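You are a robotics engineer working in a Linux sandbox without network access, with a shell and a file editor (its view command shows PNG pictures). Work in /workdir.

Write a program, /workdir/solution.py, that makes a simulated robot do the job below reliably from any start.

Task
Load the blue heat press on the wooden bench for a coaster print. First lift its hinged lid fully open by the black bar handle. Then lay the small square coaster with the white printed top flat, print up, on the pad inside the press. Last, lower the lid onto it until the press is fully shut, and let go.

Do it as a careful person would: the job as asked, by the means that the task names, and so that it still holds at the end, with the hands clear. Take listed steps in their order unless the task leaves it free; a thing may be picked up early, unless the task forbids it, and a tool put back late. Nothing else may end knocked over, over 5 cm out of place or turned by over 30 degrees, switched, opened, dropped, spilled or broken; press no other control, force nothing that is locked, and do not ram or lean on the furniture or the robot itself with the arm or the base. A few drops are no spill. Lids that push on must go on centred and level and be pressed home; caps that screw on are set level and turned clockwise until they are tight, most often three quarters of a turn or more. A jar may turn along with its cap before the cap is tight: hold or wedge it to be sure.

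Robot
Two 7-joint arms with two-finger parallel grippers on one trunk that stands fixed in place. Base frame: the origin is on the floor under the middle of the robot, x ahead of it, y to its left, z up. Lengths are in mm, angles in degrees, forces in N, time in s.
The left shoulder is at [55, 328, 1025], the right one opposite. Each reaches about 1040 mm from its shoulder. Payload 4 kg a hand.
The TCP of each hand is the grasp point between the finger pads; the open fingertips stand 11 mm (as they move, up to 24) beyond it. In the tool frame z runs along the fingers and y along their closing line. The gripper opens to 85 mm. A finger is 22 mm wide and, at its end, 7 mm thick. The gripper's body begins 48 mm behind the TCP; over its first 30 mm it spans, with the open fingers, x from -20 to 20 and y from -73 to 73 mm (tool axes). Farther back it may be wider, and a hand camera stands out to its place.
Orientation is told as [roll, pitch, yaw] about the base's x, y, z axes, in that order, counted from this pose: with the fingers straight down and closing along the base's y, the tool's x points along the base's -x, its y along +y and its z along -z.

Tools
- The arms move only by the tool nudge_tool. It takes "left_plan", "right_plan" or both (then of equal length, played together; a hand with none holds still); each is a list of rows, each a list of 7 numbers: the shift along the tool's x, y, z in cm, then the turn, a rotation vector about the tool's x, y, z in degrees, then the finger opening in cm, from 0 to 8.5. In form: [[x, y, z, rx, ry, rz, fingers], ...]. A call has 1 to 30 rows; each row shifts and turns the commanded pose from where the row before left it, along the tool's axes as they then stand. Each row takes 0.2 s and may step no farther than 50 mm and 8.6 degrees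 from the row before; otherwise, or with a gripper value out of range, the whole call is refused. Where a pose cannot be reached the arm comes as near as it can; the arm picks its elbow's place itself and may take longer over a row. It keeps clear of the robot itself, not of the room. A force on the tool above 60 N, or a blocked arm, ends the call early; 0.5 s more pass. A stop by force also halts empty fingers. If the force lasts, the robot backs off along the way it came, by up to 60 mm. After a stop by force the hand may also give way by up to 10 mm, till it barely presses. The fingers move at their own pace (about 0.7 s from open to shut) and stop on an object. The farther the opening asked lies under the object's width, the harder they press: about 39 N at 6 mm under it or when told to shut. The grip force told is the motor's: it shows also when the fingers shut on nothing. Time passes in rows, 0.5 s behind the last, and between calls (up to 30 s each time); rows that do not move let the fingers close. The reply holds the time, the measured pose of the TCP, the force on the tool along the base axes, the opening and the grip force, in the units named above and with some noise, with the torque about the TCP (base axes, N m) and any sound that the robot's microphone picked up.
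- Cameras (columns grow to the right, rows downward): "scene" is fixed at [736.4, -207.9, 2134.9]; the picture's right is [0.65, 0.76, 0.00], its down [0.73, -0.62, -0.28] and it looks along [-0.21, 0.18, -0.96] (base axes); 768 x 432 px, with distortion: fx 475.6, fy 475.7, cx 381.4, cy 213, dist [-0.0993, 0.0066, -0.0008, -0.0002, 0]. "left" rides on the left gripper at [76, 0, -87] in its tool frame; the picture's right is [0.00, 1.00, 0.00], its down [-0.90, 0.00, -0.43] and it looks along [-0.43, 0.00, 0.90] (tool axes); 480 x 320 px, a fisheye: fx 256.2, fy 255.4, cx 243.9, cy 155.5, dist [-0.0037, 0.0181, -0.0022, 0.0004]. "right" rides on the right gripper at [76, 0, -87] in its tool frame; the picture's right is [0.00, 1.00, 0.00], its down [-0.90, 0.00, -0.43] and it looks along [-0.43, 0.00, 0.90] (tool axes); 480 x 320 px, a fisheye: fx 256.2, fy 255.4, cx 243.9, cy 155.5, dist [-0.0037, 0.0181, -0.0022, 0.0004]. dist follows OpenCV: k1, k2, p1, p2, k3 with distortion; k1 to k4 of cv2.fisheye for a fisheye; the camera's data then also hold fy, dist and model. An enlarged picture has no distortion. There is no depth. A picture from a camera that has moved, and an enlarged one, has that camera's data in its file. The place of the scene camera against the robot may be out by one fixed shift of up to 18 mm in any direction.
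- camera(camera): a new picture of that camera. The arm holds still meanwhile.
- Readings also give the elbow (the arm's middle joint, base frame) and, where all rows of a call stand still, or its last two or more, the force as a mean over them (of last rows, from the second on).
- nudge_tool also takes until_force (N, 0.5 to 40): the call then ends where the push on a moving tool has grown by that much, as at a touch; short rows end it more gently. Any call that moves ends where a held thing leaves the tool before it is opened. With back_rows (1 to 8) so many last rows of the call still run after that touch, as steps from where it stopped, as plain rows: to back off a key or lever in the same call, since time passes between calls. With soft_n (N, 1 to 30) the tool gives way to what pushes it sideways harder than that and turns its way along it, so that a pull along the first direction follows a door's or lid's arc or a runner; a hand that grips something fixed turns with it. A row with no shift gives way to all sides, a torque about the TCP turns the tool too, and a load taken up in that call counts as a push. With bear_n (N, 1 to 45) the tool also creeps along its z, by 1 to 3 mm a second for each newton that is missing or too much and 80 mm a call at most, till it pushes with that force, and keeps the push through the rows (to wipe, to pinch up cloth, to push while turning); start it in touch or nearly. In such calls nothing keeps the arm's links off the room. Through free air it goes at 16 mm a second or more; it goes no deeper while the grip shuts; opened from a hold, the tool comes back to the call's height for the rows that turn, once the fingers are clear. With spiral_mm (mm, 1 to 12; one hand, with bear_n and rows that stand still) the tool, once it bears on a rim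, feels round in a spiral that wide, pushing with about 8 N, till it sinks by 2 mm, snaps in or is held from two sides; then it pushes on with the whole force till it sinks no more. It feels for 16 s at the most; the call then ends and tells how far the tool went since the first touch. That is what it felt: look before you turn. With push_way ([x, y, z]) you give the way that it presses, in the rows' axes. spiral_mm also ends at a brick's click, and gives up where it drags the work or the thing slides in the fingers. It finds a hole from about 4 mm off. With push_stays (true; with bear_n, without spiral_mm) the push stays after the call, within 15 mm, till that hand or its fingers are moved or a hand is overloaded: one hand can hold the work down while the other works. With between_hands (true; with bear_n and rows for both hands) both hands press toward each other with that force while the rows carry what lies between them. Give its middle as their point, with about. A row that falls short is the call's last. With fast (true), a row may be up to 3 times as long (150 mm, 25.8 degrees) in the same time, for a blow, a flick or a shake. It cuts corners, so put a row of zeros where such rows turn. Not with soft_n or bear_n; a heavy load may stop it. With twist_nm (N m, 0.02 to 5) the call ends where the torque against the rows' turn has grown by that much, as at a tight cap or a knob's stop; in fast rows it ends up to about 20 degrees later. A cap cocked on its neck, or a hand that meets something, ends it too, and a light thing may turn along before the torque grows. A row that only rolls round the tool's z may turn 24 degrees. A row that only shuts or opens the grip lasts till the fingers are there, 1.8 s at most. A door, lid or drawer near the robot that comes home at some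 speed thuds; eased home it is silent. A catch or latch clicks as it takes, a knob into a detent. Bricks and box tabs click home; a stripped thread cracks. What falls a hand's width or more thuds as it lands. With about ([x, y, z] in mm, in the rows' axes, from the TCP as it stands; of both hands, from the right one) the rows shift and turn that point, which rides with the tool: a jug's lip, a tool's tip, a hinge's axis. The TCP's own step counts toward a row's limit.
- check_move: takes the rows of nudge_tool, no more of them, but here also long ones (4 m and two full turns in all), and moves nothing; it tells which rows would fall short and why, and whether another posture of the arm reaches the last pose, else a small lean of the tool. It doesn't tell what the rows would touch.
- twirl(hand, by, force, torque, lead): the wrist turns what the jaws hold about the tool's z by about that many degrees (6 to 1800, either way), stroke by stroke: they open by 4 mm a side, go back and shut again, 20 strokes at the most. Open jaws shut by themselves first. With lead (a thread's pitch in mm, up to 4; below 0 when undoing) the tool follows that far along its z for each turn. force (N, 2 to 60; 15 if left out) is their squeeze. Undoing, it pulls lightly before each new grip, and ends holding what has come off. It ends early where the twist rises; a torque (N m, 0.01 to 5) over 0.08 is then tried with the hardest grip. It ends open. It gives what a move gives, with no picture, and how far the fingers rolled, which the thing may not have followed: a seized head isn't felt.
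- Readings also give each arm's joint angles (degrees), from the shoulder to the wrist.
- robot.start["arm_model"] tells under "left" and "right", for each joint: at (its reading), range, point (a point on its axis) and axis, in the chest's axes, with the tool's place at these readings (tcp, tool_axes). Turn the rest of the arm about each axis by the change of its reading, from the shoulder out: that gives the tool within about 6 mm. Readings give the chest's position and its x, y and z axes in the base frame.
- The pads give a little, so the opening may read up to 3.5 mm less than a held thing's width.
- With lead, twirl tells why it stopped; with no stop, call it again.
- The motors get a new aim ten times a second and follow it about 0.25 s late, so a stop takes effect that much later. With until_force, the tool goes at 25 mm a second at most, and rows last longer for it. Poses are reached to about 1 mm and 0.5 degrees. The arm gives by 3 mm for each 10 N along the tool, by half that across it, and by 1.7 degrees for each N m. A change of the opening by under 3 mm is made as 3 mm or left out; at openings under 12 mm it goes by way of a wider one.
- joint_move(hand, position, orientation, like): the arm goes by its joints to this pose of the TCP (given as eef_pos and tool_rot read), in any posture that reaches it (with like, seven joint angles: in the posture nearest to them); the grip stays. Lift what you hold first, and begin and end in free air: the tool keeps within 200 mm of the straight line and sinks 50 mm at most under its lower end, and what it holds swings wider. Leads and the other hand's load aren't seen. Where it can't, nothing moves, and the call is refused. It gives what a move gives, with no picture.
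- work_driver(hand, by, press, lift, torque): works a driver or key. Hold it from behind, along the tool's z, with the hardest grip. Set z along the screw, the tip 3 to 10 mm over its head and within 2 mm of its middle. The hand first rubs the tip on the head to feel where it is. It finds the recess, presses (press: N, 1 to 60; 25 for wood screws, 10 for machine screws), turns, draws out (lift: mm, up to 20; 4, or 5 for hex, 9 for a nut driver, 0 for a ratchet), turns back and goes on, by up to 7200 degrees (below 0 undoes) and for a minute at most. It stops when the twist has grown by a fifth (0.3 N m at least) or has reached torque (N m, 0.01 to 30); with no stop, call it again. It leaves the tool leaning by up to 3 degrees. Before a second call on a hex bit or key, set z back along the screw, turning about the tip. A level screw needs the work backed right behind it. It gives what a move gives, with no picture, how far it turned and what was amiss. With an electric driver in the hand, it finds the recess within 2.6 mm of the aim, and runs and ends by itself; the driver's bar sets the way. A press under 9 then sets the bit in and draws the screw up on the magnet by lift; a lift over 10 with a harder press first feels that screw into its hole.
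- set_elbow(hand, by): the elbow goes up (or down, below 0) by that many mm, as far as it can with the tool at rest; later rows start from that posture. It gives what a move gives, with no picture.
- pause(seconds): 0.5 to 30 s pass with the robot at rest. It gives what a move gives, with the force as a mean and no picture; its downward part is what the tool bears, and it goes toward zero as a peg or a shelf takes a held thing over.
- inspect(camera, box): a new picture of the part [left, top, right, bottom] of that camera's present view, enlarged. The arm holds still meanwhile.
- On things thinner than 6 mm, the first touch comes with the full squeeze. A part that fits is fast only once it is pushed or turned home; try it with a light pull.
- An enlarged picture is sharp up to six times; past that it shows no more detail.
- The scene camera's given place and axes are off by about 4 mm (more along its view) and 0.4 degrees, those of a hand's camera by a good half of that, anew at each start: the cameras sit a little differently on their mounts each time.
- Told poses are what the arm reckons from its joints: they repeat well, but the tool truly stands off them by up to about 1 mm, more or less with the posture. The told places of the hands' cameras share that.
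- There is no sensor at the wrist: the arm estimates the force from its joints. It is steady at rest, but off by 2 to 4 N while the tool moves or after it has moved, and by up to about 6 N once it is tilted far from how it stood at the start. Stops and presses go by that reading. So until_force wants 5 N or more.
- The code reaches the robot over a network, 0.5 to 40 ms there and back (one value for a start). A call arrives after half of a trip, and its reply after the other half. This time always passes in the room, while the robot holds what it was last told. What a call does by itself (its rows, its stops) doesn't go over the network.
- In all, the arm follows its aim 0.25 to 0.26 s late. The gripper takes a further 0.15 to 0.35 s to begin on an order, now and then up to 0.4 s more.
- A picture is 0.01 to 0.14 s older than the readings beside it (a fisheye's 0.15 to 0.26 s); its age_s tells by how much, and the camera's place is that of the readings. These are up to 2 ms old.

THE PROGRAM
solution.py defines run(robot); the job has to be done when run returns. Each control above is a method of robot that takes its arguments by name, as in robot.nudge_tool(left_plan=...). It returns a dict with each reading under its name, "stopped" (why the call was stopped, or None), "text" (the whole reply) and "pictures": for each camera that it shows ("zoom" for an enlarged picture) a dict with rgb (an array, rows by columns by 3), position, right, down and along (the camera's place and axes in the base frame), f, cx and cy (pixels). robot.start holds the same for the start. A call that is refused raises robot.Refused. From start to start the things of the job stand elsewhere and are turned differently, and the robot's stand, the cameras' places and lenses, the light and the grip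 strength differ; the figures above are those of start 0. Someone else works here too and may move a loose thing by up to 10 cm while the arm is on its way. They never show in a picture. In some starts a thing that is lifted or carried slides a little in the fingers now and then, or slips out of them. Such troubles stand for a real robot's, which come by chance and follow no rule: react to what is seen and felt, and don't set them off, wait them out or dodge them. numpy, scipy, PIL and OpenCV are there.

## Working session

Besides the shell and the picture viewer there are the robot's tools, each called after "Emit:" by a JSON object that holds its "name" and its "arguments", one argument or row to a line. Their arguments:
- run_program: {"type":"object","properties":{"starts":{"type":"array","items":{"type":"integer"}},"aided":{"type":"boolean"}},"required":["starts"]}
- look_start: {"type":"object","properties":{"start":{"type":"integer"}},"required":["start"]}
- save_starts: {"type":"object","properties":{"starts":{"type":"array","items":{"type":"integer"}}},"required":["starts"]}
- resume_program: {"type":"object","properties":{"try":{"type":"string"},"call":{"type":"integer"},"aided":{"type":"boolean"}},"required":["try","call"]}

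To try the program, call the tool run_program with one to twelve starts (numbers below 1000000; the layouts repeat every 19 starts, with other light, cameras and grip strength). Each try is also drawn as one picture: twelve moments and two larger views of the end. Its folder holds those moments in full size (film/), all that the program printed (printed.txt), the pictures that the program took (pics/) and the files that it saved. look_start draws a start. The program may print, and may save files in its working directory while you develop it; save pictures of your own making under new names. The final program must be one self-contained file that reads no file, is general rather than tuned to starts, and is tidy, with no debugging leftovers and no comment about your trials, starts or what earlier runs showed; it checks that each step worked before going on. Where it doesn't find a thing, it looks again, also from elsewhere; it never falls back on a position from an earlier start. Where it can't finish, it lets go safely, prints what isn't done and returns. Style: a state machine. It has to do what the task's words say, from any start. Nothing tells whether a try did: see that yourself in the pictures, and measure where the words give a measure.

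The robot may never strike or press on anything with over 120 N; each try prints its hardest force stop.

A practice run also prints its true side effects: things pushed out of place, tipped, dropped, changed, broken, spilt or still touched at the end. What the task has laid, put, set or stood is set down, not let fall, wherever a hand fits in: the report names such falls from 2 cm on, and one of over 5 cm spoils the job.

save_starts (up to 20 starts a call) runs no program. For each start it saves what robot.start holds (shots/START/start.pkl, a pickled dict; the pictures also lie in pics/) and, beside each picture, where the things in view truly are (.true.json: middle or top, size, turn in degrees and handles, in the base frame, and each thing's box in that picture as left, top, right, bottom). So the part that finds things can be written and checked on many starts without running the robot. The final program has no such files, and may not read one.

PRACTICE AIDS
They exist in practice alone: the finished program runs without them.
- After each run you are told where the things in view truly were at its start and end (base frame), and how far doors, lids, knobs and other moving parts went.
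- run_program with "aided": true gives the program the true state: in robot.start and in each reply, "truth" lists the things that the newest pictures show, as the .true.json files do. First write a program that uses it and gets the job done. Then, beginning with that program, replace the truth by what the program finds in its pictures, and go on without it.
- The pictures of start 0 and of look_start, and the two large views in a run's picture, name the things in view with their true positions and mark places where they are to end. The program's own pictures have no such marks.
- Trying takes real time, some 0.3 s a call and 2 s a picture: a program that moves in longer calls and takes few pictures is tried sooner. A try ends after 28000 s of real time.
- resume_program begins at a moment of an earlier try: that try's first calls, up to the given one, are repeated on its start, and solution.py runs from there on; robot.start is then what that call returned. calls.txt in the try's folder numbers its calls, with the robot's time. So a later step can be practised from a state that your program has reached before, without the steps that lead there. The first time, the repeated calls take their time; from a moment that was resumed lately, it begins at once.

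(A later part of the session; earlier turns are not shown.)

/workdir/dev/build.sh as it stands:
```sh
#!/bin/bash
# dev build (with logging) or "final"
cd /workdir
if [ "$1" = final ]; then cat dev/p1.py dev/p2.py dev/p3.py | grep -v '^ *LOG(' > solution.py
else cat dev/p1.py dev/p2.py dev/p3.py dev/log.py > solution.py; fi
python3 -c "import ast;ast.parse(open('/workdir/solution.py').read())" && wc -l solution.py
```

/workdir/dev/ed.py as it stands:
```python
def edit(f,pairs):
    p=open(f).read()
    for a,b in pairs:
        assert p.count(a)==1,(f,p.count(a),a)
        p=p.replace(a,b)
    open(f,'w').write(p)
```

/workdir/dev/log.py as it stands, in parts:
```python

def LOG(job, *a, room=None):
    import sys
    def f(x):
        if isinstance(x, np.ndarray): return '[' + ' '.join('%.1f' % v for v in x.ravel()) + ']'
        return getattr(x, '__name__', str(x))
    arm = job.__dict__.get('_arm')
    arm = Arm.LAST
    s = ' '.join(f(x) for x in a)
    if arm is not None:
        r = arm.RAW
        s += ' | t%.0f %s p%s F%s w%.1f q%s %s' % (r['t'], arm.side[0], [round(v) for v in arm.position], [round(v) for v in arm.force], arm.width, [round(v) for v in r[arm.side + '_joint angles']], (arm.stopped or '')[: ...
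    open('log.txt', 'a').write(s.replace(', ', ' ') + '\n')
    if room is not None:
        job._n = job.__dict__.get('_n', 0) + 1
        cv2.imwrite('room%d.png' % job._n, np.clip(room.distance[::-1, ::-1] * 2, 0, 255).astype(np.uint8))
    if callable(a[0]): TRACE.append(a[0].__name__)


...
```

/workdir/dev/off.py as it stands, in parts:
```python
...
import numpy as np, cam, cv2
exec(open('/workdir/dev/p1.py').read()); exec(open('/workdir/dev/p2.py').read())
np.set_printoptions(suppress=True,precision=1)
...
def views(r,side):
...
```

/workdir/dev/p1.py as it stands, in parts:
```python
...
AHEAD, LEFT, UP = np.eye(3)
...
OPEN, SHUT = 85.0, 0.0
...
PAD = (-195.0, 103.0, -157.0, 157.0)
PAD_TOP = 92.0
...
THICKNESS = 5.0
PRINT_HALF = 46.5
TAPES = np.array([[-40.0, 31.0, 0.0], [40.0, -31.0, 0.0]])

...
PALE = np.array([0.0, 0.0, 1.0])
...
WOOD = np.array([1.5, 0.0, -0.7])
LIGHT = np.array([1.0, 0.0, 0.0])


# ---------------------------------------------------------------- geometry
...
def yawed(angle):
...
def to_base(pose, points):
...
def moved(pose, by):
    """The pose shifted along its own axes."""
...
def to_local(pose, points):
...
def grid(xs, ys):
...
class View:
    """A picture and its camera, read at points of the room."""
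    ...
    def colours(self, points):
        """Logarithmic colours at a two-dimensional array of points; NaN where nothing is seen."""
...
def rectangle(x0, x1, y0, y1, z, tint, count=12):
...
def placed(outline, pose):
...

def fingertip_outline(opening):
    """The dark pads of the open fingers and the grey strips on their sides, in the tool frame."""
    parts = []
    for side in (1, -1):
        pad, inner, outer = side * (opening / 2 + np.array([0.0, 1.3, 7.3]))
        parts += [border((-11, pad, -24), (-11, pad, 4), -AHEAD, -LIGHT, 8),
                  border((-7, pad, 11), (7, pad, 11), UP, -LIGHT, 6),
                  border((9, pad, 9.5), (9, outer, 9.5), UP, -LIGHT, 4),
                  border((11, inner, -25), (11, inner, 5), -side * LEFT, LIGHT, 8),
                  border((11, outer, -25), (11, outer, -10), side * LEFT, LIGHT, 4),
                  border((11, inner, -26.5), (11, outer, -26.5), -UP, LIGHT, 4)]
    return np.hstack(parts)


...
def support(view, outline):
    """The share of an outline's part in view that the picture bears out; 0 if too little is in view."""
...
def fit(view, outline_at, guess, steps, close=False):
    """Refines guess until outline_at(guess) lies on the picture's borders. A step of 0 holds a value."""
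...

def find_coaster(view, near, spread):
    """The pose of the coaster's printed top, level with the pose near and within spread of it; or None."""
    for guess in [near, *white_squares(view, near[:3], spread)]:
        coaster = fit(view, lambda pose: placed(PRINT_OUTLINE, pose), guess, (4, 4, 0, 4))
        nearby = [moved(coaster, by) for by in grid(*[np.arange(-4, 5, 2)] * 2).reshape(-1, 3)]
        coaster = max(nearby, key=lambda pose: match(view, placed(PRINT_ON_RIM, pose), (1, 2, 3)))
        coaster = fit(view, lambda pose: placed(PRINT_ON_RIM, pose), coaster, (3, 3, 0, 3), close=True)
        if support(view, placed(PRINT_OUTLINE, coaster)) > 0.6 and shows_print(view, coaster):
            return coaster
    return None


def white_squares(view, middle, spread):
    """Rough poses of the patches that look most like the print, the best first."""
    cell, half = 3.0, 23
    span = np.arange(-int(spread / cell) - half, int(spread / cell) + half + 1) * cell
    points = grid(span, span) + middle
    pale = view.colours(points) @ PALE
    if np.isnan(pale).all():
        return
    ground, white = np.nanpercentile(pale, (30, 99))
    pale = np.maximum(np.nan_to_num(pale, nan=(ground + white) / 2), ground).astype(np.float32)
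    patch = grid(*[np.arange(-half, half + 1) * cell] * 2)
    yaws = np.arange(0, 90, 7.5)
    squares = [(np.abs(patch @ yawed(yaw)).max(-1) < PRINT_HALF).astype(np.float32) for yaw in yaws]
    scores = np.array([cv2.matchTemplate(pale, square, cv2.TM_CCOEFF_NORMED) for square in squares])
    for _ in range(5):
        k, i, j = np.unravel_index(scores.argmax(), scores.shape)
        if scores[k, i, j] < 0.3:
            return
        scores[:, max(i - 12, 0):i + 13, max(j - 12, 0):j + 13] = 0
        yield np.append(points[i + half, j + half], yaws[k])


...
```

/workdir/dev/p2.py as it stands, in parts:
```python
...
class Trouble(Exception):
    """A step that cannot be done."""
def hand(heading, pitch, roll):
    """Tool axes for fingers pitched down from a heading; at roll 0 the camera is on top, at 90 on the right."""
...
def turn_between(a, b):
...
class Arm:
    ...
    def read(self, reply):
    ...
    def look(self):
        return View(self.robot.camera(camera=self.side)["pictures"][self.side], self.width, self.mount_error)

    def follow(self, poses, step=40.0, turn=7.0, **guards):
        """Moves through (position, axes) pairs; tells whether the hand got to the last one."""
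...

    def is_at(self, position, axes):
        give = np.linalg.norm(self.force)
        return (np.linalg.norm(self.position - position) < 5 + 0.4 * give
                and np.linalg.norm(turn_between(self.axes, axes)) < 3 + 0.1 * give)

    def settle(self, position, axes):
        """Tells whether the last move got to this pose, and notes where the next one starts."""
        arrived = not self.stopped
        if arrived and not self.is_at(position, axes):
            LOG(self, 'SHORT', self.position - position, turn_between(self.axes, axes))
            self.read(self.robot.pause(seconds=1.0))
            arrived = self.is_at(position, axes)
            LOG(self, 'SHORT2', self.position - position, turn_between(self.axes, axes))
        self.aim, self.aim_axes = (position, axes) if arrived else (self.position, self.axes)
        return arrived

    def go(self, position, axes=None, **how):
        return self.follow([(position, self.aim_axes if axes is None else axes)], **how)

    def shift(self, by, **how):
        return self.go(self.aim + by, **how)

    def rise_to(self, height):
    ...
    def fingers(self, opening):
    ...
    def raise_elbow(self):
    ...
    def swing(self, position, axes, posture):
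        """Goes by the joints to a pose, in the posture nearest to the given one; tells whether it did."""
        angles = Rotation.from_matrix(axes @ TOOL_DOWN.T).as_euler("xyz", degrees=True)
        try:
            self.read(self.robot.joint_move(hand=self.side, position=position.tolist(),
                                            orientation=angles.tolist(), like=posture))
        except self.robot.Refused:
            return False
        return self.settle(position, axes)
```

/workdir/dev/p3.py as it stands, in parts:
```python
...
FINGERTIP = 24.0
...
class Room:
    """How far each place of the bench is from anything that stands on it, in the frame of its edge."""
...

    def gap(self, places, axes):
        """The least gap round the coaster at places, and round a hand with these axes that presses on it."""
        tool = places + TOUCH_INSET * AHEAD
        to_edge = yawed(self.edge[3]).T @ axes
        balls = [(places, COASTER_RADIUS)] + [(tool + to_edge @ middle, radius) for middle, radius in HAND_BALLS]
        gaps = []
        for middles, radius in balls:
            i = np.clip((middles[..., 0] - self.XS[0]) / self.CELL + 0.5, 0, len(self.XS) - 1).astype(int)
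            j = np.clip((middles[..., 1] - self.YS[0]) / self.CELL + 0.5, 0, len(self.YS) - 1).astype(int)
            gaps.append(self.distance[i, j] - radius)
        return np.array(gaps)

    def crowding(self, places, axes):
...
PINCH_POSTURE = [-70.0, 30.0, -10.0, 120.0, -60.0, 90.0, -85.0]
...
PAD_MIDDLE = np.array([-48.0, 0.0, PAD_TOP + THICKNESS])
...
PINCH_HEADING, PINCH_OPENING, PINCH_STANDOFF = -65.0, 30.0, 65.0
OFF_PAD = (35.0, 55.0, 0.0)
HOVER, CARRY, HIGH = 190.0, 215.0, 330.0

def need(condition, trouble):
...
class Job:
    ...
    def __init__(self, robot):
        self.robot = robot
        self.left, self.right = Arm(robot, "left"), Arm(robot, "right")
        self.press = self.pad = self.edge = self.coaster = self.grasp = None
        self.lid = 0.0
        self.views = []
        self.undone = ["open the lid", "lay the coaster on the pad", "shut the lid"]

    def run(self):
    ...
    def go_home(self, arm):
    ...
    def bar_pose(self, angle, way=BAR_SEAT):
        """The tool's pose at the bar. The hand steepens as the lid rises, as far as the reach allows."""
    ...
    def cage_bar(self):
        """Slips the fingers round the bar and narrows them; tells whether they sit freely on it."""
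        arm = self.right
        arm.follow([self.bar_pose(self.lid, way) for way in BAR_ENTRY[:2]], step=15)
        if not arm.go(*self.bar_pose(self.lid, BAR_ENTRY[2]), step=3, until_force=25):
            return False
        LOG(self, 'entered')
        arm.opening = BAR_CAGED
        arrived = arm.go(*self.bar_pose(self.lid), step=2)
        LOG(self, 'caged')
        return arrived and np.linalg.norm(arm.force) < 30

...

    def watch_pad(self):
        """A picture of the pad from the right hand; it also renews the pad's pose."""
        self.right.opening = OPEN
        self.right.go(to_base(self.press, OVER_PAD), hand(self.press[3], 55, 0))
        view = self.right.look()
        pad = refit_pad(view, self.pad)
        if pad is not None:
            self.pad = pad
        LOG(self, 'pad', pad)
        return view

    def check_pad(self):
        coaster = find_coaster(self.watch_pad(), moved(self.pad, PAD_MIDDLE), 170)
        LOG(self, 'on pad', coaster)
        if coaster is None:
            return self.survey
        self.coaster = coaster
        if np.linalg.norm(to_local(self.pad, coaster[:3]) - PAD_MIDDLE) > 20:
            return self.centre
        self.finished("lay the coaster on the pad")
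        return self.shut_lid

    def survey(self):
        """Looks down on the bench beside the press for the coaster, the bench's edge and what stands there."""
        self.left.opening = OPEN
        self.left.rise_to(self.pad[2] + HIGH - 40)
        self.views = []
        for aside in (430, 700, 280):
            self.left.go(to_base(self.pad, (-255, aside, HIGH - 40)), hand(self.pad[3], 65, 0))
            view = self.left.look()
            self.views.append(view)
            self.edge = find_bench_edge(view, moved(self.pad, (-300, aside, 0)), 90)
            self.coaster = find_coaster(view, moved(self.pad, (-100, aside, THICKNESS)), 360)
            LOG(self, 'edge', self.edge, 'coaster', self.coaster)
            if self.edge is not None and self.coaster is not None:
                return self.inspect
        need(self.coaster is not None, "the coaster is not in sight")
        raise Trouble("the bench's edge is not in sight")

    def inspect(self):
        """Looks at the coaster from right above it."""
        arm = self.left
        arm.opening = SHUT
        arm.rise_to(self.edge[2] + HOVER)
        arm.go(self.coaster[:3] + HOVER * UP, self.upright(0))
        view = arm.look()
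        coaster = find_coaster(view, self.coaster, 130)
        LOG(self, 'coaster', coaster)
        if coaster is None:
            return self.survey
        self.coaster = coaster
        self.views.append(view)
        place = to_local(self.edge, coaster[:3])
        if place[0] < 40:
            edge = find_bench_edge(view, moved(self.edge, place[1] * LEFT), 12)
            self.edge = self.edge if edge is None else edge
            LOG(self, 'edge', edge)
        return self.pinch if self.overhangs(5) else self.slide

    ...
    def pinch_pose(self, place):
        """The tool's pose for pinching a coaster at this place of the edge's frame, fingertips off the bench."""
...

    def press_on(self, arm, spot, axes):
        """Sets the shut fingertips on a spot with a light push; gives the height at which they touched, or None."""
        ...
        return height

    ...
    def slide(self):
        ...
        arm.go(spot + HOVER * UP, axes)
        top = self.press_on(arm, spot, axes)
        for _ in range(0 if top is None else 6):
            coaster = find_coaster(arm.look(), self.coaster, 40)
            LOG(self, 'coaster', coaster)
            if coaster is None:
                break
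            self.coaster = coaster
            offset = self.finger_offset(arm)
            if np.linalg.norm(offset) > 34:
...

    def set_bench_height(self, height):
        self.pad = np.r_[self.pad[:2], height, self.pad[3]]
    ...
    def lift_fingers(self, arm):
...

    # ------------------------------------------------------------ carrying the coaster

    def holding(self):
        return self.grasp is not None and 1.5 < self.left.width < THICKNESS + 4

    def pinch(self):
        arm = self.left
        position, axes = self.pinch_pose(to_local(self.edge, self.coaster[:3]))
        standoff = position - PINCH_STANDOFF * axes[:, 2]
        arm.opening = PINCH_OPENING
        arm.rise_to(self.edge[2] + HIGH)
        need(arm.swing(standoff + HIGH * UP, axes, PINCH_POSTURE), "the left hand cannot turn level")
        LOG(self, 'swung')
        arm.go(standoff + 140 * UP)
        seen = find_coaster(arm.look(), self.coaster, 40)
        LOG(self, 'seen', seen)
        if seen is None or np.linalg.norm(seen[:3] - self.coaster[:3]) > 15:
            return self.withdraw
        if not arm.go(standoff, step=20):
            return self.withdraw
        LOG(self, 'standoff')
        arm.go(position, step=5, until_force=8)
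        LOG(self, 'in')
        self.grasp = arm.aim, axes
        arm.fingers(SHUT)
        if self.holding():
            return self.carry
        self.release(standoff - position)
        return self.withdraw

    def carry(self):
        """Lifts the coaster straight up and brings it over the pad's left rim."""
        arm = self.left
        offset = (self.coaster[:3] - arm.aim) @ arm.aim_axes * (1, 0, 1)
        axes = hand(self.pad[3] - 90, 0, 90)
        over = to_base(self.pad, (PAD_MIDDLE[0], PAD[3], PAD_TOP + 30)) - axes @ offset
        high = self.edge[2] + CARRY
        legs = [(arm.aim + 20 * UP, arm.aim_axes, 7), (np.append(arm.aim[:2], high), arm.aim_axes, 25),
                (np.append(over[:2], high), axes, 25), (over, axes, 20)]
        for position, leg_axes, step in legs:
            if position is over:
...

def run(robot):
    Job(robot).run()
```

```bash
cd /workdir; cp -r dev /tmp/dev_backup1; python3 - <<'E'
import sys; sys.path.insert(0,'dev')
from ed import edit
edit('dev/p2.py',[
('''        return View(self.robot.camera(camera=self.side)["pictures"][self.side], self.width, self.mount_error)
''','''        return View(self.robot.camera(camera=self.side)["pictures"][self.side], self.width, self.mount_error)
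'''),
('''    def is_at(self, position, axes):
        give = np.linalg.norm(self.force)
        return (np.linalg.norm(self.position - position) < 5 + 0.4 * give
                and np.linalg.norm(turn_between(self.axes, axes)) < 3 + 0.1 * give)

''',''),
('''        arrived = not self.stopped
        if arrived and not self.is_at(position, axes):
            LOG(self, 'SHORT', self.position - position, turn_between(self.axes, axes))
            self.read(self.robot.pause(seconds=1.0))
            arrived = self.is_at(position, axes)
            LOG(self, 'SHORT2', self.position - position, turn_between(self.axes, axes))
''','''        load = np.linalg.norm(self.force)
        arrived = (not self.stopped and np.linalg.norm(self.position - position) < 7 + 0.6 * load
                   and np.linalg.norm(turn_between(self.axes, axes)) < 3 + 0.1 * load)
        LOG(self, 'SHORT', self.position - position, turn_between(self.axes, axes), when=not self.stopped and np.linalg.norm(self.position - position) > 4.5)
'''),
('''        return self.follow([(position, self.aim_axes if axes is None else axes)], **how)

    def shift(self, by, **how):
        return self.go(self.aim + by, **how)
''','''        """Moves a hand that touches nothing to a pose, reckoning from where it is measured to be."""
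        axes = self.aim_axes if axes is None else axes
        self.aim, self.aim_axes = self.position, self.axes
        return self.follow([(position, axes)], **how)

    def shift(self, by, **how):
        return self.follow([(self.aim + by, self.aim_axes)], **how)
'''),
('''        try:
            self.read(self.robot.joint_move(hand=self.side, position=position.tolist(),
                                            orientation=angles.tolist(), like=posture))
        except self.robot.Refused:
            return False
        return self.settle(position, axes)
''','''        for _ in range(4):
            try:
                self.read(self.robot.joint_move(hand=self.side, position=position.tolist(),
                                                orientation=angles.tolist(), like=posture))
            except self.robot.Refused:
                LOG(self, 'REFUSED', __import__('sys').exc_info()[1])
                nearer = Rotation.from_rotvec(turn_between(self.axes, axes) / 3, degrees=True).as_matrix()
                self.go(self.position + 25 * UP, self.axes @ nearer)
            else:
                return self.settle(position, axes)
        return False
'''),
])
edit('dev/log.py',[('def LOG(job, *a, room=None):\n','def LOG(job, *a, room=None, when=True):\n    if not when: return\n')])
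edit('dev/p3.py',[
('''        arrived = arm.go(*self.bar_pose(self.lid), step=2)
''','''        arrived = arm.follow([self.bar_pose(self.lid)], step=2)
'''),
])
E
grep -n "raise_elbow\|\.go(" dev/p3.py; cat /tmp/g.py; cat dev/cam.py
```

```text
138:                arm.go(arm.home + (60, aside, 80), hand(0, 55, 0))
141:        arm.go(to_base(self.press, OVER_LID), hand(self.press[3], 55, 0))
181:        self.right.go(*self.bar_pose(self.lid, BAR_ENTRY[0]))
184:        self.right.go(to_base(self.press, CLEAR_OF_LID), hand(self.press[3], BAR_PITCH, BAR_ROLL))
219:        if not arm.go(*self.bar_pose(self.lid, BAR_ENTRY[2]), step=3, until_force=25):
243:        self.right.go(to_base(self.press, OVER_PAD), hand(self.press[3], 55, 0))
268:            self.left.go(to_base(self.pad, (-255, aside, HIGH - 40)), hand(self.pad[3], 65, 0))
284:        arm.go(self.coaster[:3] + HOVER * UP, self.upright(0))
333:        if not arm.go(spot - lowest + 14 * UP, axes, step=25):
356:        arm.go(spot + HOVER * UP, axes)
393:        arm.go(spot - 110 * axes[:, 2], axes)
424:        arm.go(standoff + 140 * UP)
429:        if not arm.go(standoff, step=20):
432:        arm.go(position, step=5, until_force=8)
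452:                arm.raise_elbow()
454:            arrived = arm.go(position, leg_axes, step=step)
458:            need(arrived or arm.go(position, leg_axes, step=step), "the left hand cannot reach the pad")
490:        arm.go(np.append(arm.home[:2], arm.aim[2]))
500:            self.left.go(np.append(position[:2], self.left.aim[2]), axes, step=25)
501:            self.left.go(position, step=5, until_force=8)
import sys; sys.path.insert(0,'/workdir/dev')
from off import *
import off
from multiprocessing import Pool
def cases(r):
    out=[]
    for side in ('left','right'):
        for f,pic,e in views(r,side)[1:]:
            P,A=tool(View(pic))
            if side=='left':
                if P[2]<935: out.append(('close',f,pic,e,0,np.r_[P[0]-12,P[1]+2,905,0],40))
                elif 1085<P[2]<1102: out.append(('above',f,pic,e,0,np.r_[P[0]+3,P[1]+2,905,0],130))
                elif 1035<P[2]<1050: out.append(('pinch',f,pic,e,30,np.r_[P[0]+60,P[1]-95,905,0],40))
                else: out.append(('survey',f,pic,e,85,np.r_[P[0]+155,P[1],905,0],360))
            elif P[2]<1030: out.append(('padclose',f,pic,e,0,np.r_[P[0]+14,P[1]+15,997,0],40))
    return out
def work(a):
    r,track=a; res=[]; yaw=0
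    for k,f,pic,e,w,near,sp in cases(r):
        if track and k!='survey': near[3]=yaw
        V=View(pic,w,e); c=find_coaster(V,near,sp); res.append((k,f,c,None if c is None else support(V,placed(off.PRINT_OUTLINE,c))))
        if c is not None: yaw=c[3]
    return res
R=sorted(sum([glob.glob('runs/%s_*'%a) for a in sys.argv[1:]],[]))
for track in (1,0):
    res=Pool(2).map(work,[(r,track) for r in R]); none={}; d={}; sup={}
    for r,rs in zip(R,res):
        T=cam.things(int(r.split('start')[-1])%19)['wood coaster']['centre']
        for i,(k,f,c,s) in enumerate(rs):
            if c is None: none.setdefault(k,[]).append(f[14:-9].replace('/pics/',':')); continue
            sup.setdefault(k,[]).append(s)
            if i<3: 
                if np.linalg.norm(c[:2]-T[:2])<20: d.setdefault(k+'-true',[]).append(c[:2]-T[:2])
            if i and rs[i-1][2] is not None and rs[i-1][0]!=k and k!='padclose' and np.linalg.norm(c[:2]-rs[i-1][2][:2])<20: d.setdefault(k+'-'+rs[i-1][0],[]).append(c[:2]-rs[i-1][2][:2])
    print(track,'none',none,{k:float(round(min(v),2)) for k,v in sup.items()})
    if track:
      for k,v in d.items(): print('   ',k,len(v),np.mean(v,0),np.std(v,0),np.abs(v).max(0))
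import numpy as np, cv2, json, pickle, glob
from PIL import Image
def load(path):
    d = json.load(open(path.replace('.png', '.json')))
    d = {k: (np.array(v) if isinstance(v, list) else v) for k, v in d.items()}
    d['rgb'] = np.array(Image.open(path).convert('RGB')); return d
def project(pic, P):
    P = np.asarray(P, float); d = P - pic['position']
    x, y, z = d @ pic['right'], d @ pic['down'], d @ pic['along']
    model = pic.get('model')
    if model == 'fisheye':
        r = np.hypot(x, y) + 1e-9; t = np.arctan2(r, z); k = pic['dist']
        s = t * (1 + k[0] * t**2 + k[1] * t**4 + k[2] * t**6 + k[3] * t**8) / r
        u, v = x * s, y * s
    else:
        z = np.maximum(z, 1e-6); u, v = x / z, y / z
        if model:
            k1, k2, p1, p2, k3 = pic['dist']; r2 = np.minimum(u * u + v * v, 2.0); s = 1 + k1 * r2 + k2 * r2**2 + k3 * r2**3
            u, v = u * s + 2 * p1 * u * v + p2 * (r2 + 2 * u * u), v * s + p1 * (r2 + 2 * v * v) + 2 * p2 * u * v
    return np.stack([pic['cx'] + pic['f'] * u, pic['cy'] + pic.get('fy', pic['f']) * v], -1)
def ortho(pic, z, x0, x1, y0, y1, res=1.):
    xs = np.arange(x1, x0, -res); ys = np.arange(y1, y0, -res)
    X, Y = np.meshgrid(xs, ys, indexing='ij')
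    uv = project(pic, np.stack([X, Y, X * 0 + z], -1)).astype(np.float32)
    return cv2.remap(pic['rgb'], uv[..., 0], uv[..., 1], cv2.INTER_LINEAR)
def ray(pic, uv):
    from scipy.optimize import least_squares
    f = lambda a: project(pic, pic['position'] + 100 * (pic['along'] + a[0] * pic['right'] + a[1] * pic['down'])) - uv
    a = least_squares(f, [0, 0]).x; d = pic['along'] + a[0] * pic['right'] + a[1] * pic['down']; return d / np.linalg.norm(d)
def tri(obs):
    A = np.zeros((3, 3)); b = np.zeros(3)
    for pic, uv in obs:
        d = ray(pic, uv); M = np.eye(3) - np.outer(d, d); A += M; b += M @ pic['position']
    P = np.linalg.solve(A, b); return P, [np.round(project(p, P) - uv, 1) for p, uv in obs]
def hit(pic, uv, axis, val):
    d = ray(pic, uv); return pic['position'] + d * (val - pic['position'][axis]) / d[axis]
def start(s): return pickle.load(open(f'/workdir/shots/{s}/start.pkl', 'rb'))
def things(s):
    th = {}
    for f in glob.glob(f'/workdir/shots/{s}/pics/*.true.json'):
        for t in json.load(open(f))['things']: th.setdefault(t['name'], t)
    return th
```

```bash
cd /workdir; python3 - <<'E'
import sys; sys.path.insert(0,'dev')
from ed import edit
edit('dev/p2.py',[
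('''        return View(self.robot.camera(camera=self.side)["pictures"][self.side], self.width, self.mount_error)
''','''        reply = self.robot.camera(camera=self.side)
        self.read(reply)
        return View(reply["pictures"][self.side], self.width, self.mount_error)
'''),])
edit('dev/p1.py',[
('PRINT_HALF = 46.5\n','COASTER_HALF, PRINT_HALF = 50.0, 46.5\n'),
('''LIGHT = np.array([1.0, 0.0, 0.0])
''','''LIGHT = np.array([1.0, 0.0, 0.0])
PLYWOOD = np.array([0.5, 0.5, 2.0])
'''),
('''

def fingertip_outline''','''BACK_OUTLINE = rectangle(-COASTER_HALF, COASTER_HALF, -COASTER_HALF, COASTER_HALF, 0, PLYWOOD)


def fingertip_outline'''),
('def find_coaster(view','def find_print(view'),
('''def white_squares(view, middle, spread):
    """Rough poses of the patches that look most like the print, the best first."""''',
'''def find_back(view, near, spread):
    """The pose of the coaster where it lies print down, showing its plain wooden back; or None."""
    for guess in [near, *pale_squares(view, near[:3], spread)]:
        coaster = fit(view, lambda pose: placed(BACK_OUTLINE, pose), guess, (4, 4, 0, 4))
        if support(view, placed(BACK_OUTLINE, coaster)) > 0.75:
            return coaster
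    return None


def find_newcomer(before, after, middle, spread):
    """The middle of the largest patch, level with middle, that has turned paler between two pictures; or None."""
    cell = 4.0
    points = grid(*[np.arange(-spread, spread, cell)] * 2) + middle
    change = (after.colours(points) - before.colours(points)) @ PALE
    paler = (change - np.nanmedian(change) > 0.1).astype(np.uint8)
    paler = cv2.morphologyEx(paler, cv2.MORPH_OPEN, np.ones((5, 5), np.uint8))
    count, labels, stats, _ = cv2.connectedComponentsWithStats(paler)
    if count < 2:
        return None
    return points[labels == 1 + stats[1:, cv2.CC_STAT_AREA].argmax()].mean(0)


def pale_squares(view, middle, spread):
    """Rough poses of the patches that look most like a pale square of the coaster's size, the best first."""'''),
('*white_squares(view','*pale_squares(view'),
])
p=open('dev/p3.py').read()
a=p.index('    # ------------------------------------------------------------ carrying the coaster')
b=p.index('def run(robot)')
p=p[:a]+'''    # ------------------------------------------------------------ carrying the coaster

    def holding(self):
        return bool(self.way_back) and 1.5 < self.left.width < THICKNESS + 4

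    def pinch(self):
        arm = self.left
        position, axes = self.pinch_pose(to_local(self.edge, self.coaster[:3]))
        standoff = position - PINCH_STANDOFF * axes[:, 2]
        arm.opening = PINCH_OPENING
        arm.rise_to(self.edge[2] + HIGH)
        need(arm.swing(standoff + HIGH * UP, axes, PINCH_POSTURE), "the left hand cannot turn level")
        LOG(self, 'swung')
        arm.go(standoff + 140 * UP)
        seen = self.find_coaster(arm.look(), self.coaster, 40)
        LOG(self, 'seen', seen)
        if seen is None or np.linalg.norm(seen[:3] - self.coaster[:3]) > 15:
            return self.withdraw
        if not arm.go(standoff, step=20):
            return self.withdraw
        LOG(self, 'standoff')
        arm.go(position, step=5, until_force=8)
        LOG(self, 'in')
        self.way_back = [(arm.aim, axes)]
        arm.fingers(SHUT)
        return self.carry if self.holding() else self.put_back

    def carry(self):
        """Takes the coaster low over the bench to the press, turns it print up if need be and lifts it over the pad."""
        arm = self.left
        offset = (self.coaster[:3] - arm.aim) @ arm.aim_axes * (1, 0, 1)

        def held(place, heading, pitch, roll):
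            axes = hand(self.pad[3] + heading, pitch, roll)
            return to_base(self.pad, place) - axes @ offset, axes
        start, rim = to_local(self.pad, self.coaster[:3]), np.array([PAD_MIDDLE[0], PAD[3], 0])
        roll = -90 if self.print_down else 90
        legs = [([(arm.aim + 15 * UP, arm.aim_axes), held(start + (15, -10, 45), PINCH_HEADING, 25, 90)], 10),
                ([held(rim + (0, 120, 58), -90, CARRY_PITCH, 90)], 30),
                ([held(rim + (0, 140, 110), -90, CARRY_PITCH, turned) for turned in range(90, roll, -45)]
                 + [held(rim + (0, 85, PAD_TOP + 60), -90, CARRY_PITCH, roll),
                    held(rim + (0, 0, PAD_TOP + 30), -90, 0, roll)], 25)]
        for poses, step in legs:
            arrived = arm.follow(poses, step=step)
            LOG(self, 'leg')
            if not self.holding():
                return self.dropped
            self.way_back[:0] = poses[::-1]
            if not arrived:
                return self.put_back
        self.coaster = moved(self.pad, rim + (PAD_TOP + 30 + THICKNESS / 2) * UP)
        return self.lay

    def lay(self):
        """Sets the coaster on the pad, its middle inside the rim and the fingers outside."""
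        arm = self.left
        coaster = find_print(self.watch_pad(), self.coaster, 60)
        LOG(self, 'in hand', coaster)
        arm.shift(np.zeros(3))
        if not self.holding():
            return self.dropped
        if coaster is None:
            return self.put_back
        lead = (coaster[:3] - arm.position) @ arm.axes[:, 2] - FINGERTIP
        place = to_base(self.pad, (PAD_MIDDLE[0], PAD[3] - max(lead - 8, 12), PAD_TOP + THICKNESS))
        arm.go(arm.position + place - coaster[:3] + 8 * UP, step=10)
        arm.shift(-8.5 * UP, step=2, until_force=6)
        LOG(self, 'down', round(lead, 1))
        self.release(yawed(self.pad[3]) @ OFF_PAD)
        return self.withdraw

    def put_back(self):
        """Retraces the coaster's way and sets it down where it was taken."""
        arm, (position, axes) = self.left, self.way_back[-1]
        arm.follow(self.way_back[:-1], step=20)
        arm.follow([(position, axes)], step=3, until_force=8)
        self.release(-PINCH_STANDOFF * axes[:, 2])
        return self.withdraw

    def dropped(self):
        self.way_back = []
        return self.withdraw

    def release(self, retreat):
        self.way_back = []
        self.left.fingers(22.0)
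        self.left.shift(retreat, step=15)
        LOG(self, 'released')

    def withdraw(self):
        """Takes the empty left hand up, away from the press and upright again."""
        arm = self.left
        self.handled = True
        arm.rise_to(self.edge[2] + HIGH)
        arm.go(np.append(arm.home[:2], arm.aim[2]))
        LOG(self, 'back')
        self.go_home(arm)
        return self.check_pad

    def let_go(self):
        """Puts a held coaster back where it was taken. Every other state ends with its hand free."""
        if self.holding():
            self.put_back()
            self.left.rise_to(self.edge[2] + HIGH)


'''+p[b:]
open('dev/p3.py','w').write(p)
edit('dev/p3.py',[
('''        self.press = self.pad = self.edge = self.coaster = self.grasp = None
        self.lid = 0.0
        self.views = []
''','''        self.press = self.pad = self.edge = self.coaster = self.first_view = None
        self.lid = 0.0
        self.handled = self.print_down = False
        self.views, self.way_back = [], []
'''),
('HOVER, CARRY, HIGH = 190.0, 215.0, 330.0','CARRY_PITCH = 35.0\nHOVER, HIGH = 190.0, 330.0'),
('''        coaster = find_coaster(self.watch_pad(), moved(self.pad, PAD_MIDDLE), 170)
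''','''        coaster = find_print(self.watch_pad(), moved(self.pad, PAD_MIDDLE), 170)
'''),
('''    def watch_pad(self):''','''    def find_coaster(self, view, near, spread):
        """The coaster by its print or, once it has been handled and may have turned over, by its back."""
        coaster = find_print(view, near, spread)
        self.print_down = coaster is None and self.handled
        return find_back(view, near, spread) if self.print_down else coaster

    def watch_pad(self):'''),
('''            self.coaster = find_coaster(view, moved(self.pad, (-100, aside, THICKNESS)), 360)
            LOG(self, 'edge', self.edge, 'coaster', self.coaster)
            if self.edge is not None and self.coaster is not None:
                return self.inspect
        need(self.coaster is not None, "the coaster is not in sight")
        raise Trouble("the bench's edge is not in sight")
''','''            self.coaster = find_print(view, moved(self.pad, (-100, aside, THICKNESS)), 360)
            LOG(self, 'edge', self.edge, 'coaster', self.coaster)
            self.first_view = self.first_view or view
            if self.edge is not None and self.coaster is not None:
                return self.inspect
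        need(self.edge is not None, "the bench's edge is not in sight")
        need(self.handled, "the coaster is not in sight")
        return self.find_fallen

    def find_fallen(self):
        """Finds a coaster that has fallen on its print or against something by what has changed on the bench."""
        patch = find_newcomer(self.first_view, self.views[0], to_base(self.pad, (-100, 430, 15)), 360)
        need(patch is not None, "the fallen coaster is not in sight")
        self.coaster = np.r_[patch[:2], self.edge[2] + THICKNESS, 0]
        flat = find_back(self.views[0], self.coaster, 50)
        LOG(self, 'patch', patch, flat)
        if flat is None:
            return self.slide
        self.coaster = flat
        return self.inspect
'''),
('''        coaster = find_coaster(view, self.coaster, 130)
''','''        coaster = self.find_coaster(view, self.coaster, 130)
'''),
('''        if not arm.go(spot - lowest + 14 * UP, axes, step=25):
            return None
        arm.shift(-26 * UP, step=2, until_force=6)
''','''        if not arm.go(spot - lowest + above * UP, axes, step=25):
            return None
        arm.go(spot - lowest - 12 * UP, step=2, until_force=6)
'''),
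('def press_on(self, arm, spot, axes):','def press_on(self, arm, spot, axes, above=14):'),
('''        top = self.press_on(arm, spot, axes)
        for _ in range(0 if top is None else 6):
            coaster = find_coaster(arm.look(), self.coaster, 40)
''','''        top = self.press_on(arm, spot, axes, 70 if self.handled else 14)
        if top is not None and top > spot[2] + 8:
            return self.flatten
        for _ in range(0 if top is None else 6):
            coaster = self.find_coaster(arm.look(), self.coaster, 40)
'''),
('''    def set_bench_height(self, height):''','''    def flatten(self):
        """Draws a coaster that leans on something into the open, bearing on it as it sinks."""
        arm = self.left
        way = Room(self.views, self.edge, self.coaster).way_out(to_local(self.edge, self.coaster[:3]))
        arm.shift(yawed(self.edge[3]) @ way, step=4, bear_n=6, push_way=(-UP @ arm.aim_axes).tolist())
        LOG(self, 'drawn', way)
        self.lift_fingers(arm)
        return self.survey

    def set_bench_height(self, height):'''),
('''            coaster = find_coaster(arm.look(), self.coaster, 40)
            LOG(self, 'coaster', coaster)
            if coaster is None:
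                break
            self.coaster = coaster
            leg = (middle''','''            coaster = find_print(arm.look(), self.coaster, 40)
            LOG(self, 'coaster', coaster)
            if coaster is None:
                break
            self.coaster = coaster
            leg = (middle'''),
('''        gaps = []
        for middles, radius in balls:
            i = np.clip((middles[..., 0] - self.XS[0]) / self.CELL + 0.5, 0, len(self.XS) - 1).astype(int)
            j = np.clip((middles[..., 1] - self.YS[0]) / self.CELL + 0.5, 0, len(self.YS) - 1).astype(int)
            gaps.append(self.distance[i, j] - radius)
        return np.array(gaps)
''','''        return np.array([self.clearance(middles) - radius for middles, radius in balls])
'''),
('''    def gap(self, places, axes):''','''    def clearance(self, places):
        i = np.clip((places[..., 0] - self.XS[0]) / self.CELL + 0.5, 0, len(self.XS) - 1).astype(int)
        j = np.clip((places[..., 1] - self.YS[0]) / self.CELL + 0.5, 0, len(self.YS) - 1).astype(int)
        return self.distance[i, j]

    def way_out(self, start):
        """The short way from start that ends farthest from what stands about and from the bench's edge."""
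        ways = np.array([yawed(angle) @ (80 * AHEAD) for angle in range(0, 360, 10)])
        return ways[np.minimum(self.clearance(start + ways), 2 * (start + ways)[:, 0]).argmax()]

    def gap(self, places, axes):'''),
])
E
sed -i 's/^HOVER, HIGH/HOVER, HIGH/' dev/p3.py; dev/build.sh; grep -n "raise_elbow\|CARRY" solution.py
```

```text
1063 solution.py
455:    def raise_elbow(self):
564:CARRY_PITCH = 35.0
962:                ([held(rim + (0, 120, 58), -90, CARRY_PITCH, 90)], 30),
963:                ([held(rim + (0, 140, 110), -90, CARRY_PITCH, turned) for turned in range(90, roll, -45)]
964:                 + [held(rim + (0, 85, PAD_TOP + 60), -90, CARRY_PITCH, roll),
```

```bash
cd /workdir; python3 - <<'E'
import sys; sys.path.insert(0,'dev')
from ed import edit
p=open('dev/p3.py').read()
p=p.replace('return self.dropped','return self.withdraw').replace('''    def dropped(self):
        self.way_back = []
        return self.withdraw

''','').replace('''        self.handled = True
''','''        self.handled, self.way_back = True, []
''').replace('''            if not arrived:
                return self.put_back
''','''            if not arrived:
                return self.put_back
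            if poses is legs[1][0]:
                arm.raise_elbow()
                LOG(self, 'elbow')
''')
open('dev/p3.py','w').write(p)
E
dev/build.sh
```

```text
1062 solution.py
```

Emit:
{"name": "run_program", "arguments": {
  "starts": [2,12,15,16,17,18]
}}

```text
start 2: the program crashed; ended at 32 s after 6 calls; force stops 0; side effects: none; picture: runs/020_start2/film.png
truly, at the start (base frame, mm): heat press lid middle [662.0, -250.0, 1024.0], turned to -0.0 degrees (shut 0.0, open 60.0); wood coaster middle [637.0, 282.0, 902.0], turned 22.0 degrees; steel tumbler middle [510.0, 400.0, 965.0], turned 0.0 degrees; heat press power switch middle [453.0, -130.0, 948.0], turned to -20.0 degrees (shut -20.0, open 20.0); heat press middle [700.0, -250.0, 975.0], turned -90.0 degrees; tumbler press power switch middle [713.0, 445.0, 959.0], turned to -20.0 degrees (shut -20.0, open 20.0); steel tumbler middle [510.0, 700.0, 965.0], turned 0.0 degrees
truly, at the end (base frame, mm): heat press lid middle [662.0, -250.0, 1024.0], turned to -0.0 degrees (shut 0.0, open 60.0); wood coaster middle [637.0, 282.0, 902.0], turned 22.0 degrees; heat press power switch middle [453.0, -130.0, 948.0], turned to -20.0 degrees (shut -20.0, open 20.0); steel tumbler middle [510.0, 400.0, 965.0], turned 0.0 degrees; heat press middle [700.0, -250.0, 975.0], turned -90.0 degrees
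truly, parts that move: heat press lid turns from 0 (shut) to 60 (open) degrees: -0 at the start, -0 to -0 on the way, -0 at the end; heat press power switch turns from -20 (shut) to 20 (open) degrees: -20 at the start, -20 to -20 on the way, -20 at the end; tumbler press power switch turns from -20 (shut) to 20 (open) degrees: -20 at the start, -20 to -20 on the way, -20 at the end
Traceback (most recent call last):
  File "solution.py", line 1062, in run
    _run(robot); print(' '.join(TRACE))
    ~~~~^^^^^^^
  File "solution.py", line 1030, in run
    Job(robot).run()
    ~~~~~~~~~~~~~~^^
  File "solution.py", line 593, in run
    state = state()
  File "solution.py", line 624, in locate_press
    self.press = find_press(arm.look())
                            ~~~~~~~~^^
  File "solution.py", line 404, in look
    self.read(reply)
    ~~~~~~~~~^^^^^^^
  File "solution.py", line 1056, in _read2
    _read(self, reply); self.RAW = reply; Arm.LAST = self
    ~~~~~^^^^^^^^^^^^^
  File "solution.py", line 396, in read
    self.position = np.array(reply[self.side + "_eef_pos"], float)
                             ~~~~~^^^^^^^^^^^^^^^^^^^^^^^^
KeyError: 'right_eef_pos'

start 12: the program crashed; ended at 31 s after 6 calls; force stops 0; side effects: none; picture: runs/020_start12/film.png
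truly, at the start (base frame, mm): heat press lid middle [662.0, -200.0, 1024.0], turned to -0.0 degrees (shut 0.0, open 60.0); wood coaster middle [614.0, 243.0, 902.0], turned -109.0 degrees; steel tumbler middle [510.0, 450.0, 965.0], turned 0.0 degrees; heat press power switch middle [453.0, -80.0, 948.0], turned to -20.0 degrees (shut -20.0, open 20.0); heat press middle [700.0, -200.0, 975.0], turned -90.0 degrees; tumbler press power switch middle [713.0, 495.0, 959.0], turned to -20.0 degrees (shut -20.0, open 20.0)
truly, at the end (base frame, mm): heat press lid middle [662.0, -200.0, 1024.0], turned to -0.0 degrees (shut 0.0, open 60.0); wood coaster middle [614.0, 243.0, 902.0], turned -109.0 degrees; heat press power switch middle [453.0, -80.0, 948.0], turned to -20.0 degrees (shut -20.0, open 20.0); steel tumbler middle [510.0, 450.0, 965.0], turned 0.0 degrees; heat press middle [700.0, -200.0, 975.0], turned -90.0 degrees
truly, parts that move: heat press lid turns from 0 (shut) to 60 (open) degrees: -0 at the start, -0 to -0 on the way, -0 at the end; heat press power switch turns from -20 (shut) to 20 (open) degrees: -20 at the start, -20 to -20 on the way, -20 at the end; tumbler press power switch turns from -20 (shut) to 20 (open) degrees: -20 at the start, -20 to -20 on the way, -20 at the end
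Traceback (most recent call last):
  File "solution.py", line 1062, in run
    _run(robot); print(' '.join(TRACE))
    ~~~~^^^^^^^
  File "solution.py", line 1030, in run
    Job(robot).run()
    ~~~~~~~~~~~~~~^^
  File "solution.py", line 593, in run
    state = state()
  File "solution.py", line 624, in locate_press
    self.press = find_press(arm.look())
                            ~~~~~~~~^^
  File "solution.py", line 404, in look
    self.read(reply)
    ~~~~~~~~~^^^^^^^
  File "solution.py", line 1056, in _read2
    _read(self, reply); self.RAW = reply; Arm.LAST = self
    ~~~~~^^^^^^^^^^^^^
  File "solution.py", line 396, in read
    self.position = np.array(reply[self.side + "_eef_pos"], float)
                             ~~~~~^^^^^^^^^^^^^^^^^^^^^^^^
KeyError: 'right_eef_pos'

start 15: the program crashed; ended at 32 s after 6 calls; force stops 0; side effects: none; picture: runs/020_start15/film.png
truly, at the start (base frame, mm): heat press lid middle [712.0, -250.0, 1024.0], turned to -0.0 degrees (shut 0.0, open 60.0); wood coaster middle [506.0, 228.0, 902.0], turned 24.0 degrees; steel tumbler middle [560.0, 400.0, 965.0], turned 0.0 degrees; heat press power switch middle [503.0, -130.0, 948.0], turned to -20.0 degrees (shut -20.0, open 20.0); heat press middle [750.0, -250.0, 975.0], turned -90.0 degrees; tumbler press power switch middle [763.0, 445.0, 959.0], turned to -20.0 degrees (shut -20.0, open 20.0); steel tumbler middle [560.0, 700.0, 965.0], turned 0.0 degrees
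truly, at the end (base frame, mm): heat press lid middle [712.0, -250.0, 1024.0], turned to -0.0 degrees (shut 0.0, open 60.0); wood coaster middle [506.0, 228.0, 902.0], turned 24.0 degrees; heat press power switch middle [503.0, -130.0, 948.0], turned to -20.0 degrees (shut -20.0, open 20.0); steel tumbler middle [560.0, 400.0, 965.0], turned 0.0 degrees; heat press middle [750.0, -250.0, 975.0], turned -90.0 degrees
truly, parts that move: heat press lid turns from 0 (shut) to 60 (open) degrees: -0 at the start, -0 to -0 on the way, -0 at the end; heat press power switch turns from -20 (shut) to 20 (open) degrees: -20 at the start, -20 to -20 on the way, -20 at the end; tumbler press power switch turns from -20 (shut) to 20 (open) degrees: -20 at the start, -20 to -20 on the way, -20 at the end
Traceback (most recent call last):
  File "solution.py", line 1062, in run
    _run(robot); print(' '.join(TRACE))
    ~~~~^^^^^^^
  File "solution.py", line 1030, in run
    Job(robot).run()
    ~~~~~~~~~~~~~~^^
  File "solution.py", line 593, in run
    state = state()
  File "solution.py", line 624, in locate_press
    self.press = find_press(arm.look())
                            ~~~~~~~~^^
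  File "solution.py", line 404, in look
    self.read(reply)
    ~~~~~~~~~^^^^^^^
  File "solution.py", line 1056, in _read2
    _read(self, reply); self.RAW = reply; Arm.LAST = self
    ~~~~~^^^^^^^^^^^^^
  File "solution.py", line 396, in read
    self.position = np.array(reply[self.side + "_eef_pos"], float)
                             ~~~~~^^^^^^^^^^^^^^^^^^^^^^^^
KeyError: 'right_eef_pos'

start 16: the program crashed; ended at 33 s after 6 calls; force stops 0; side effects: none; picture: runs/020_start16/film.png
truly, at the start (base frame, mm): heat press lid middle [712.0, -250.0, 1024.0], turned to -0.0 degrees (shut 0.0, open 60.0); wood coaster middle [611.0, 240.0, 902.0], turned 0.0 degrees; steel tumbler middle [560.0, 400.0, 965.0], turned 0.0 degrees; heat press power switch middle [503.0, -130.0, 948.0], turned to -20.0 degrees (shut -20.0, open 20.0); heat press middle [750.0, -250.0, 975.0], turned -90.0 degrees; tumbler press power switch middle [763.0, 445.0, 959.0], turned to -20.0 degrees (shut -20.0, open 20.0); steel tumbler middle [560.0, 700.0, 965.0], turned 0.0 degrees
truly, at the end (base frame, mm): heat press lid middle [712.0, -250.0, 1024.0], turned to -0.0 degrees (shut 0.0, open 60.0); wood coaster middle [611.0, 240.0, 902.0], turned 0.0 degrees; heat press power switch middle [503.0, -130.0, 948.0], turned to -20.0 degrees (shut -20.0, open 20.0); steel tumbler middle [560.0, 400.0, 965.0], turned 0.0 degrees; heat press middle [750.0, -250.0, 975.0], turned -90.0 degrees
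truly, parts that move: heat press lid turns from 0 (shut) to 60 (open) degrees: -0 at the start, -0 to -0 on the way, -0 at the end; heat press power switch turns from -20 (shut) to 20 (open) degrees: -20 at the start, -20 to -20 on the way, -20 at the end; tumbler press power switch turns from -20 (shut) to 20 (open) degrees: -20 at the start, -20 to -20 on the way, -20 at the end
Traceback (most recent call last):
  File "solution.py", line 1062, in run
    _run(robot); print(' '.join(TRACE))
    ~~~~^^^^^^^
  File "solution.py", line 1030, in run
    Job(robot).run()
    ~~~~~~~~~~~~~~^^
  File "solution.py", line 593, in run
    state = state()
  File "solution.py", line 624, in locate_press
    self.press = find_press(arm.look())
                            ~~~~~~~~^^
  File "solution.py", line 404, in look
    self.read(reply)
    ~~~~~~~~~^^^^^^^
  File "solution.py", line 1056, in _read2
    _read(self, reply); self.RAW = reply; Arm.LAST = self
    ~~~~~^^^^^^^^^^^^^
  File "solution.py", line 396, in read
    self.position = np.array(reply[self.side + "_eef_pos"], float)
                             ~~~~~^^^^^^^^^^^^^^^^^^^^^^^^
KeyError: 'right_eef_pos'

start 17: the program crashed; ended at 32 s after 6 calls; force stops 0; side effects: none; picture: runs/020_start17/film.png
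truly, at the start (base frame, mm): heat press lid middle [612.0, -200.0, 1024.0], turned to -0.0 degrees (shut 0.0, open 60.0); wood coaster middle [397.0, 302.0, 902.0], turned 12.0 degrees; steel tumbler middle [460.0, 450.0, 965.0], turned 0.0 degrees; heat press power switch middle [403.0, -80.0, 948.0], turned to -20.0 degrees (shut -20.0, open 20.0); heat press middle [650.0, -200.0, 975.0], turned -90.0 degrees; tumbler press power switch middle [663.0, 495.0, 959.0], turned to -20.0 degrees (shut -20.0, open 20.0)
truly, at the end (base frame, mm): heat press lid middle [612.0, -200.0, 1024.0], turned to -0.0 degrees (shut 0.0, open 60.0); wood coaster middle [397.0, 302.0, 902.0], turned 12.0 degrees; heat press power switch middle [403.0, -80.0, 948.0], turned to -20.0 degrees (shut -20.0, open 20.0); steel tumbler middle [460.0, 450.0, 965.0], turned 0.0 degrees; heat press middle [650.0, -200.0, 975.0], turned -90.0 degrees
truly, parts that move: heat press lid turns from 0 (shut) to 60 (open) degrees: -0 at the start, -0 to -0 on the way, -0 at the end; heat press power switch turns from -20 (shut) to 20 (open) degrees: -20 at the start, -20 to -20 on the way, -20 at the end; tumbler press power switch turns from -20 (shut) to 20 (open) degrees: -20 at the start, -20 to -20 on the way, -20 at the end
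Traceback (most recent call last):
  File "solution.py", line 1062, in run
    _run(robot); print(' '.join(TRACE))
    ~~~~^^^^^^^
  File "solution.py", line 1030, in run
    Job(robot).run()
    ~~~~~~~~~~~~~~^^
  File "solution.py", line 593, in run
    state = state()
  File "solution.py", line 624, in locate_press
    self.press = find_press(arm.look())
                            ~~~~~~~~^^
  File "solution.py", line 404, in look
    self.read(reply)
    ~~~~~~~~~^^^^^^^
  File "solution.py", line 1056, in _read2
    _read(self, reply); self.RAW = reply; Arm.LAST = self
    ~~~~~^^^^^^^^^^^^^
  File "solution.py", line 396, in read
    self.position = np.array(reply[self.side + "_eef_pos"], float)
                             ~~~~~^^^^^^^^^^^^^^^^^^^^^^^^
KeyError: 'right_eef_pos'

start 18: the program crashed; ended at 32 s after 6 calls; force stops 0; side effects: none; picture: runs/020_start18/film.png
truly, at the start (base frame, mm): heat press lid middle [712.0, -200.0, 1024.0], turned to -0.0 degrees (shut 0.0, open 60.0); wood coaster middle [502.0, 297.0, 902.0], turned 168.0 degrees; steel tumbler middle [560.0, 450.0, 965.0], turned 0.0 degrees; heat press power switch middle [503.0, -80.0, 948.0], turned to -20.0 degrees (shut -20.0, open 20.0); heat press middle [750.0, -200.0, 975.0], turned -90.0 degrees
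truly, at the end (base frame, mm): heat press lid middle [712.0, -200.0, 1024.0], turned to -0.0 degrees (shut 0.0, open 60.0); wood coaster middle [502.0, 297.0, 902.0], turned 168.0 degrees; heat press power switch middle [503.0, -80.0, 948.0], turned to -20.0 degrees (shut -20.0, open 20.0); heat press middle [750.0, -200.0, 975.0], turned -90.0 degrees; steel tumbler middle [560.0, 450.0, 965.0], turned 0.0 degrees
truly, parts that move: heat press lid turns from 0 (shut) to 60 (open) degrees: -0 at the start, -0 to -0 on the way, -0 at the end; heat press power switch turns from -20 (shut) to 20 (open) degrees: -20 at the start, -20 to -20 on the way, -20 at the end
Traceback (most recent call last):
  File "solution.py", line 1062, in run
    _run(robot); print(' '.join(TRACE))
    ~~~~^^^^^^^
  File "solution.py", line 1030, in run
    Job(robot).run()
    ~~~~~~~~~~~~~~^^
  File "solution.py", line 593, in run
    state = state()
  File "solution.py", line 624, in locate_press
    self.press = find_press(arm.look())
                            ~~~~~~~~^^
  File "solution.py", line 404, in look
    self.read(reply)
    ~~~~~~~~~^^^^^^^
  File "solution.py", line 1056, in _read2
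    _read(self, reply); self.RAW = reply; Arm.LAST = self
    ~~~~~^^^^^^^^^^^^^
  File "solution.py", line 396, in read
    self.position = np.array(reply[self.side + "_eef_pos"], float)
                             ~~~~~^^^^^^^^^^^^^^^^^^^^^^^^
KeyError: 'right_eef_pos'
```

```bash
cd /workdir; python3 - <<'E'
import sys; sys.path.insert(0,'dev')
from ed import edit
edit('dev/p2.py',[
('''        reply = self.robot.camera(camera=self.side)
        self.read(reply)
        return View(reply["pictures"][self.side], self.width, self.mount_error)
''','''        return View(self.robot.camera(camera=self.side)["pictures"][self.side], self.width, self.mount_error)
'''),])
E
dev/build.sh; python3 -m pyflakes solution.py 2>&1 | head
```

```text
1060 solution.py
python3.13: No module named pyflakes
```

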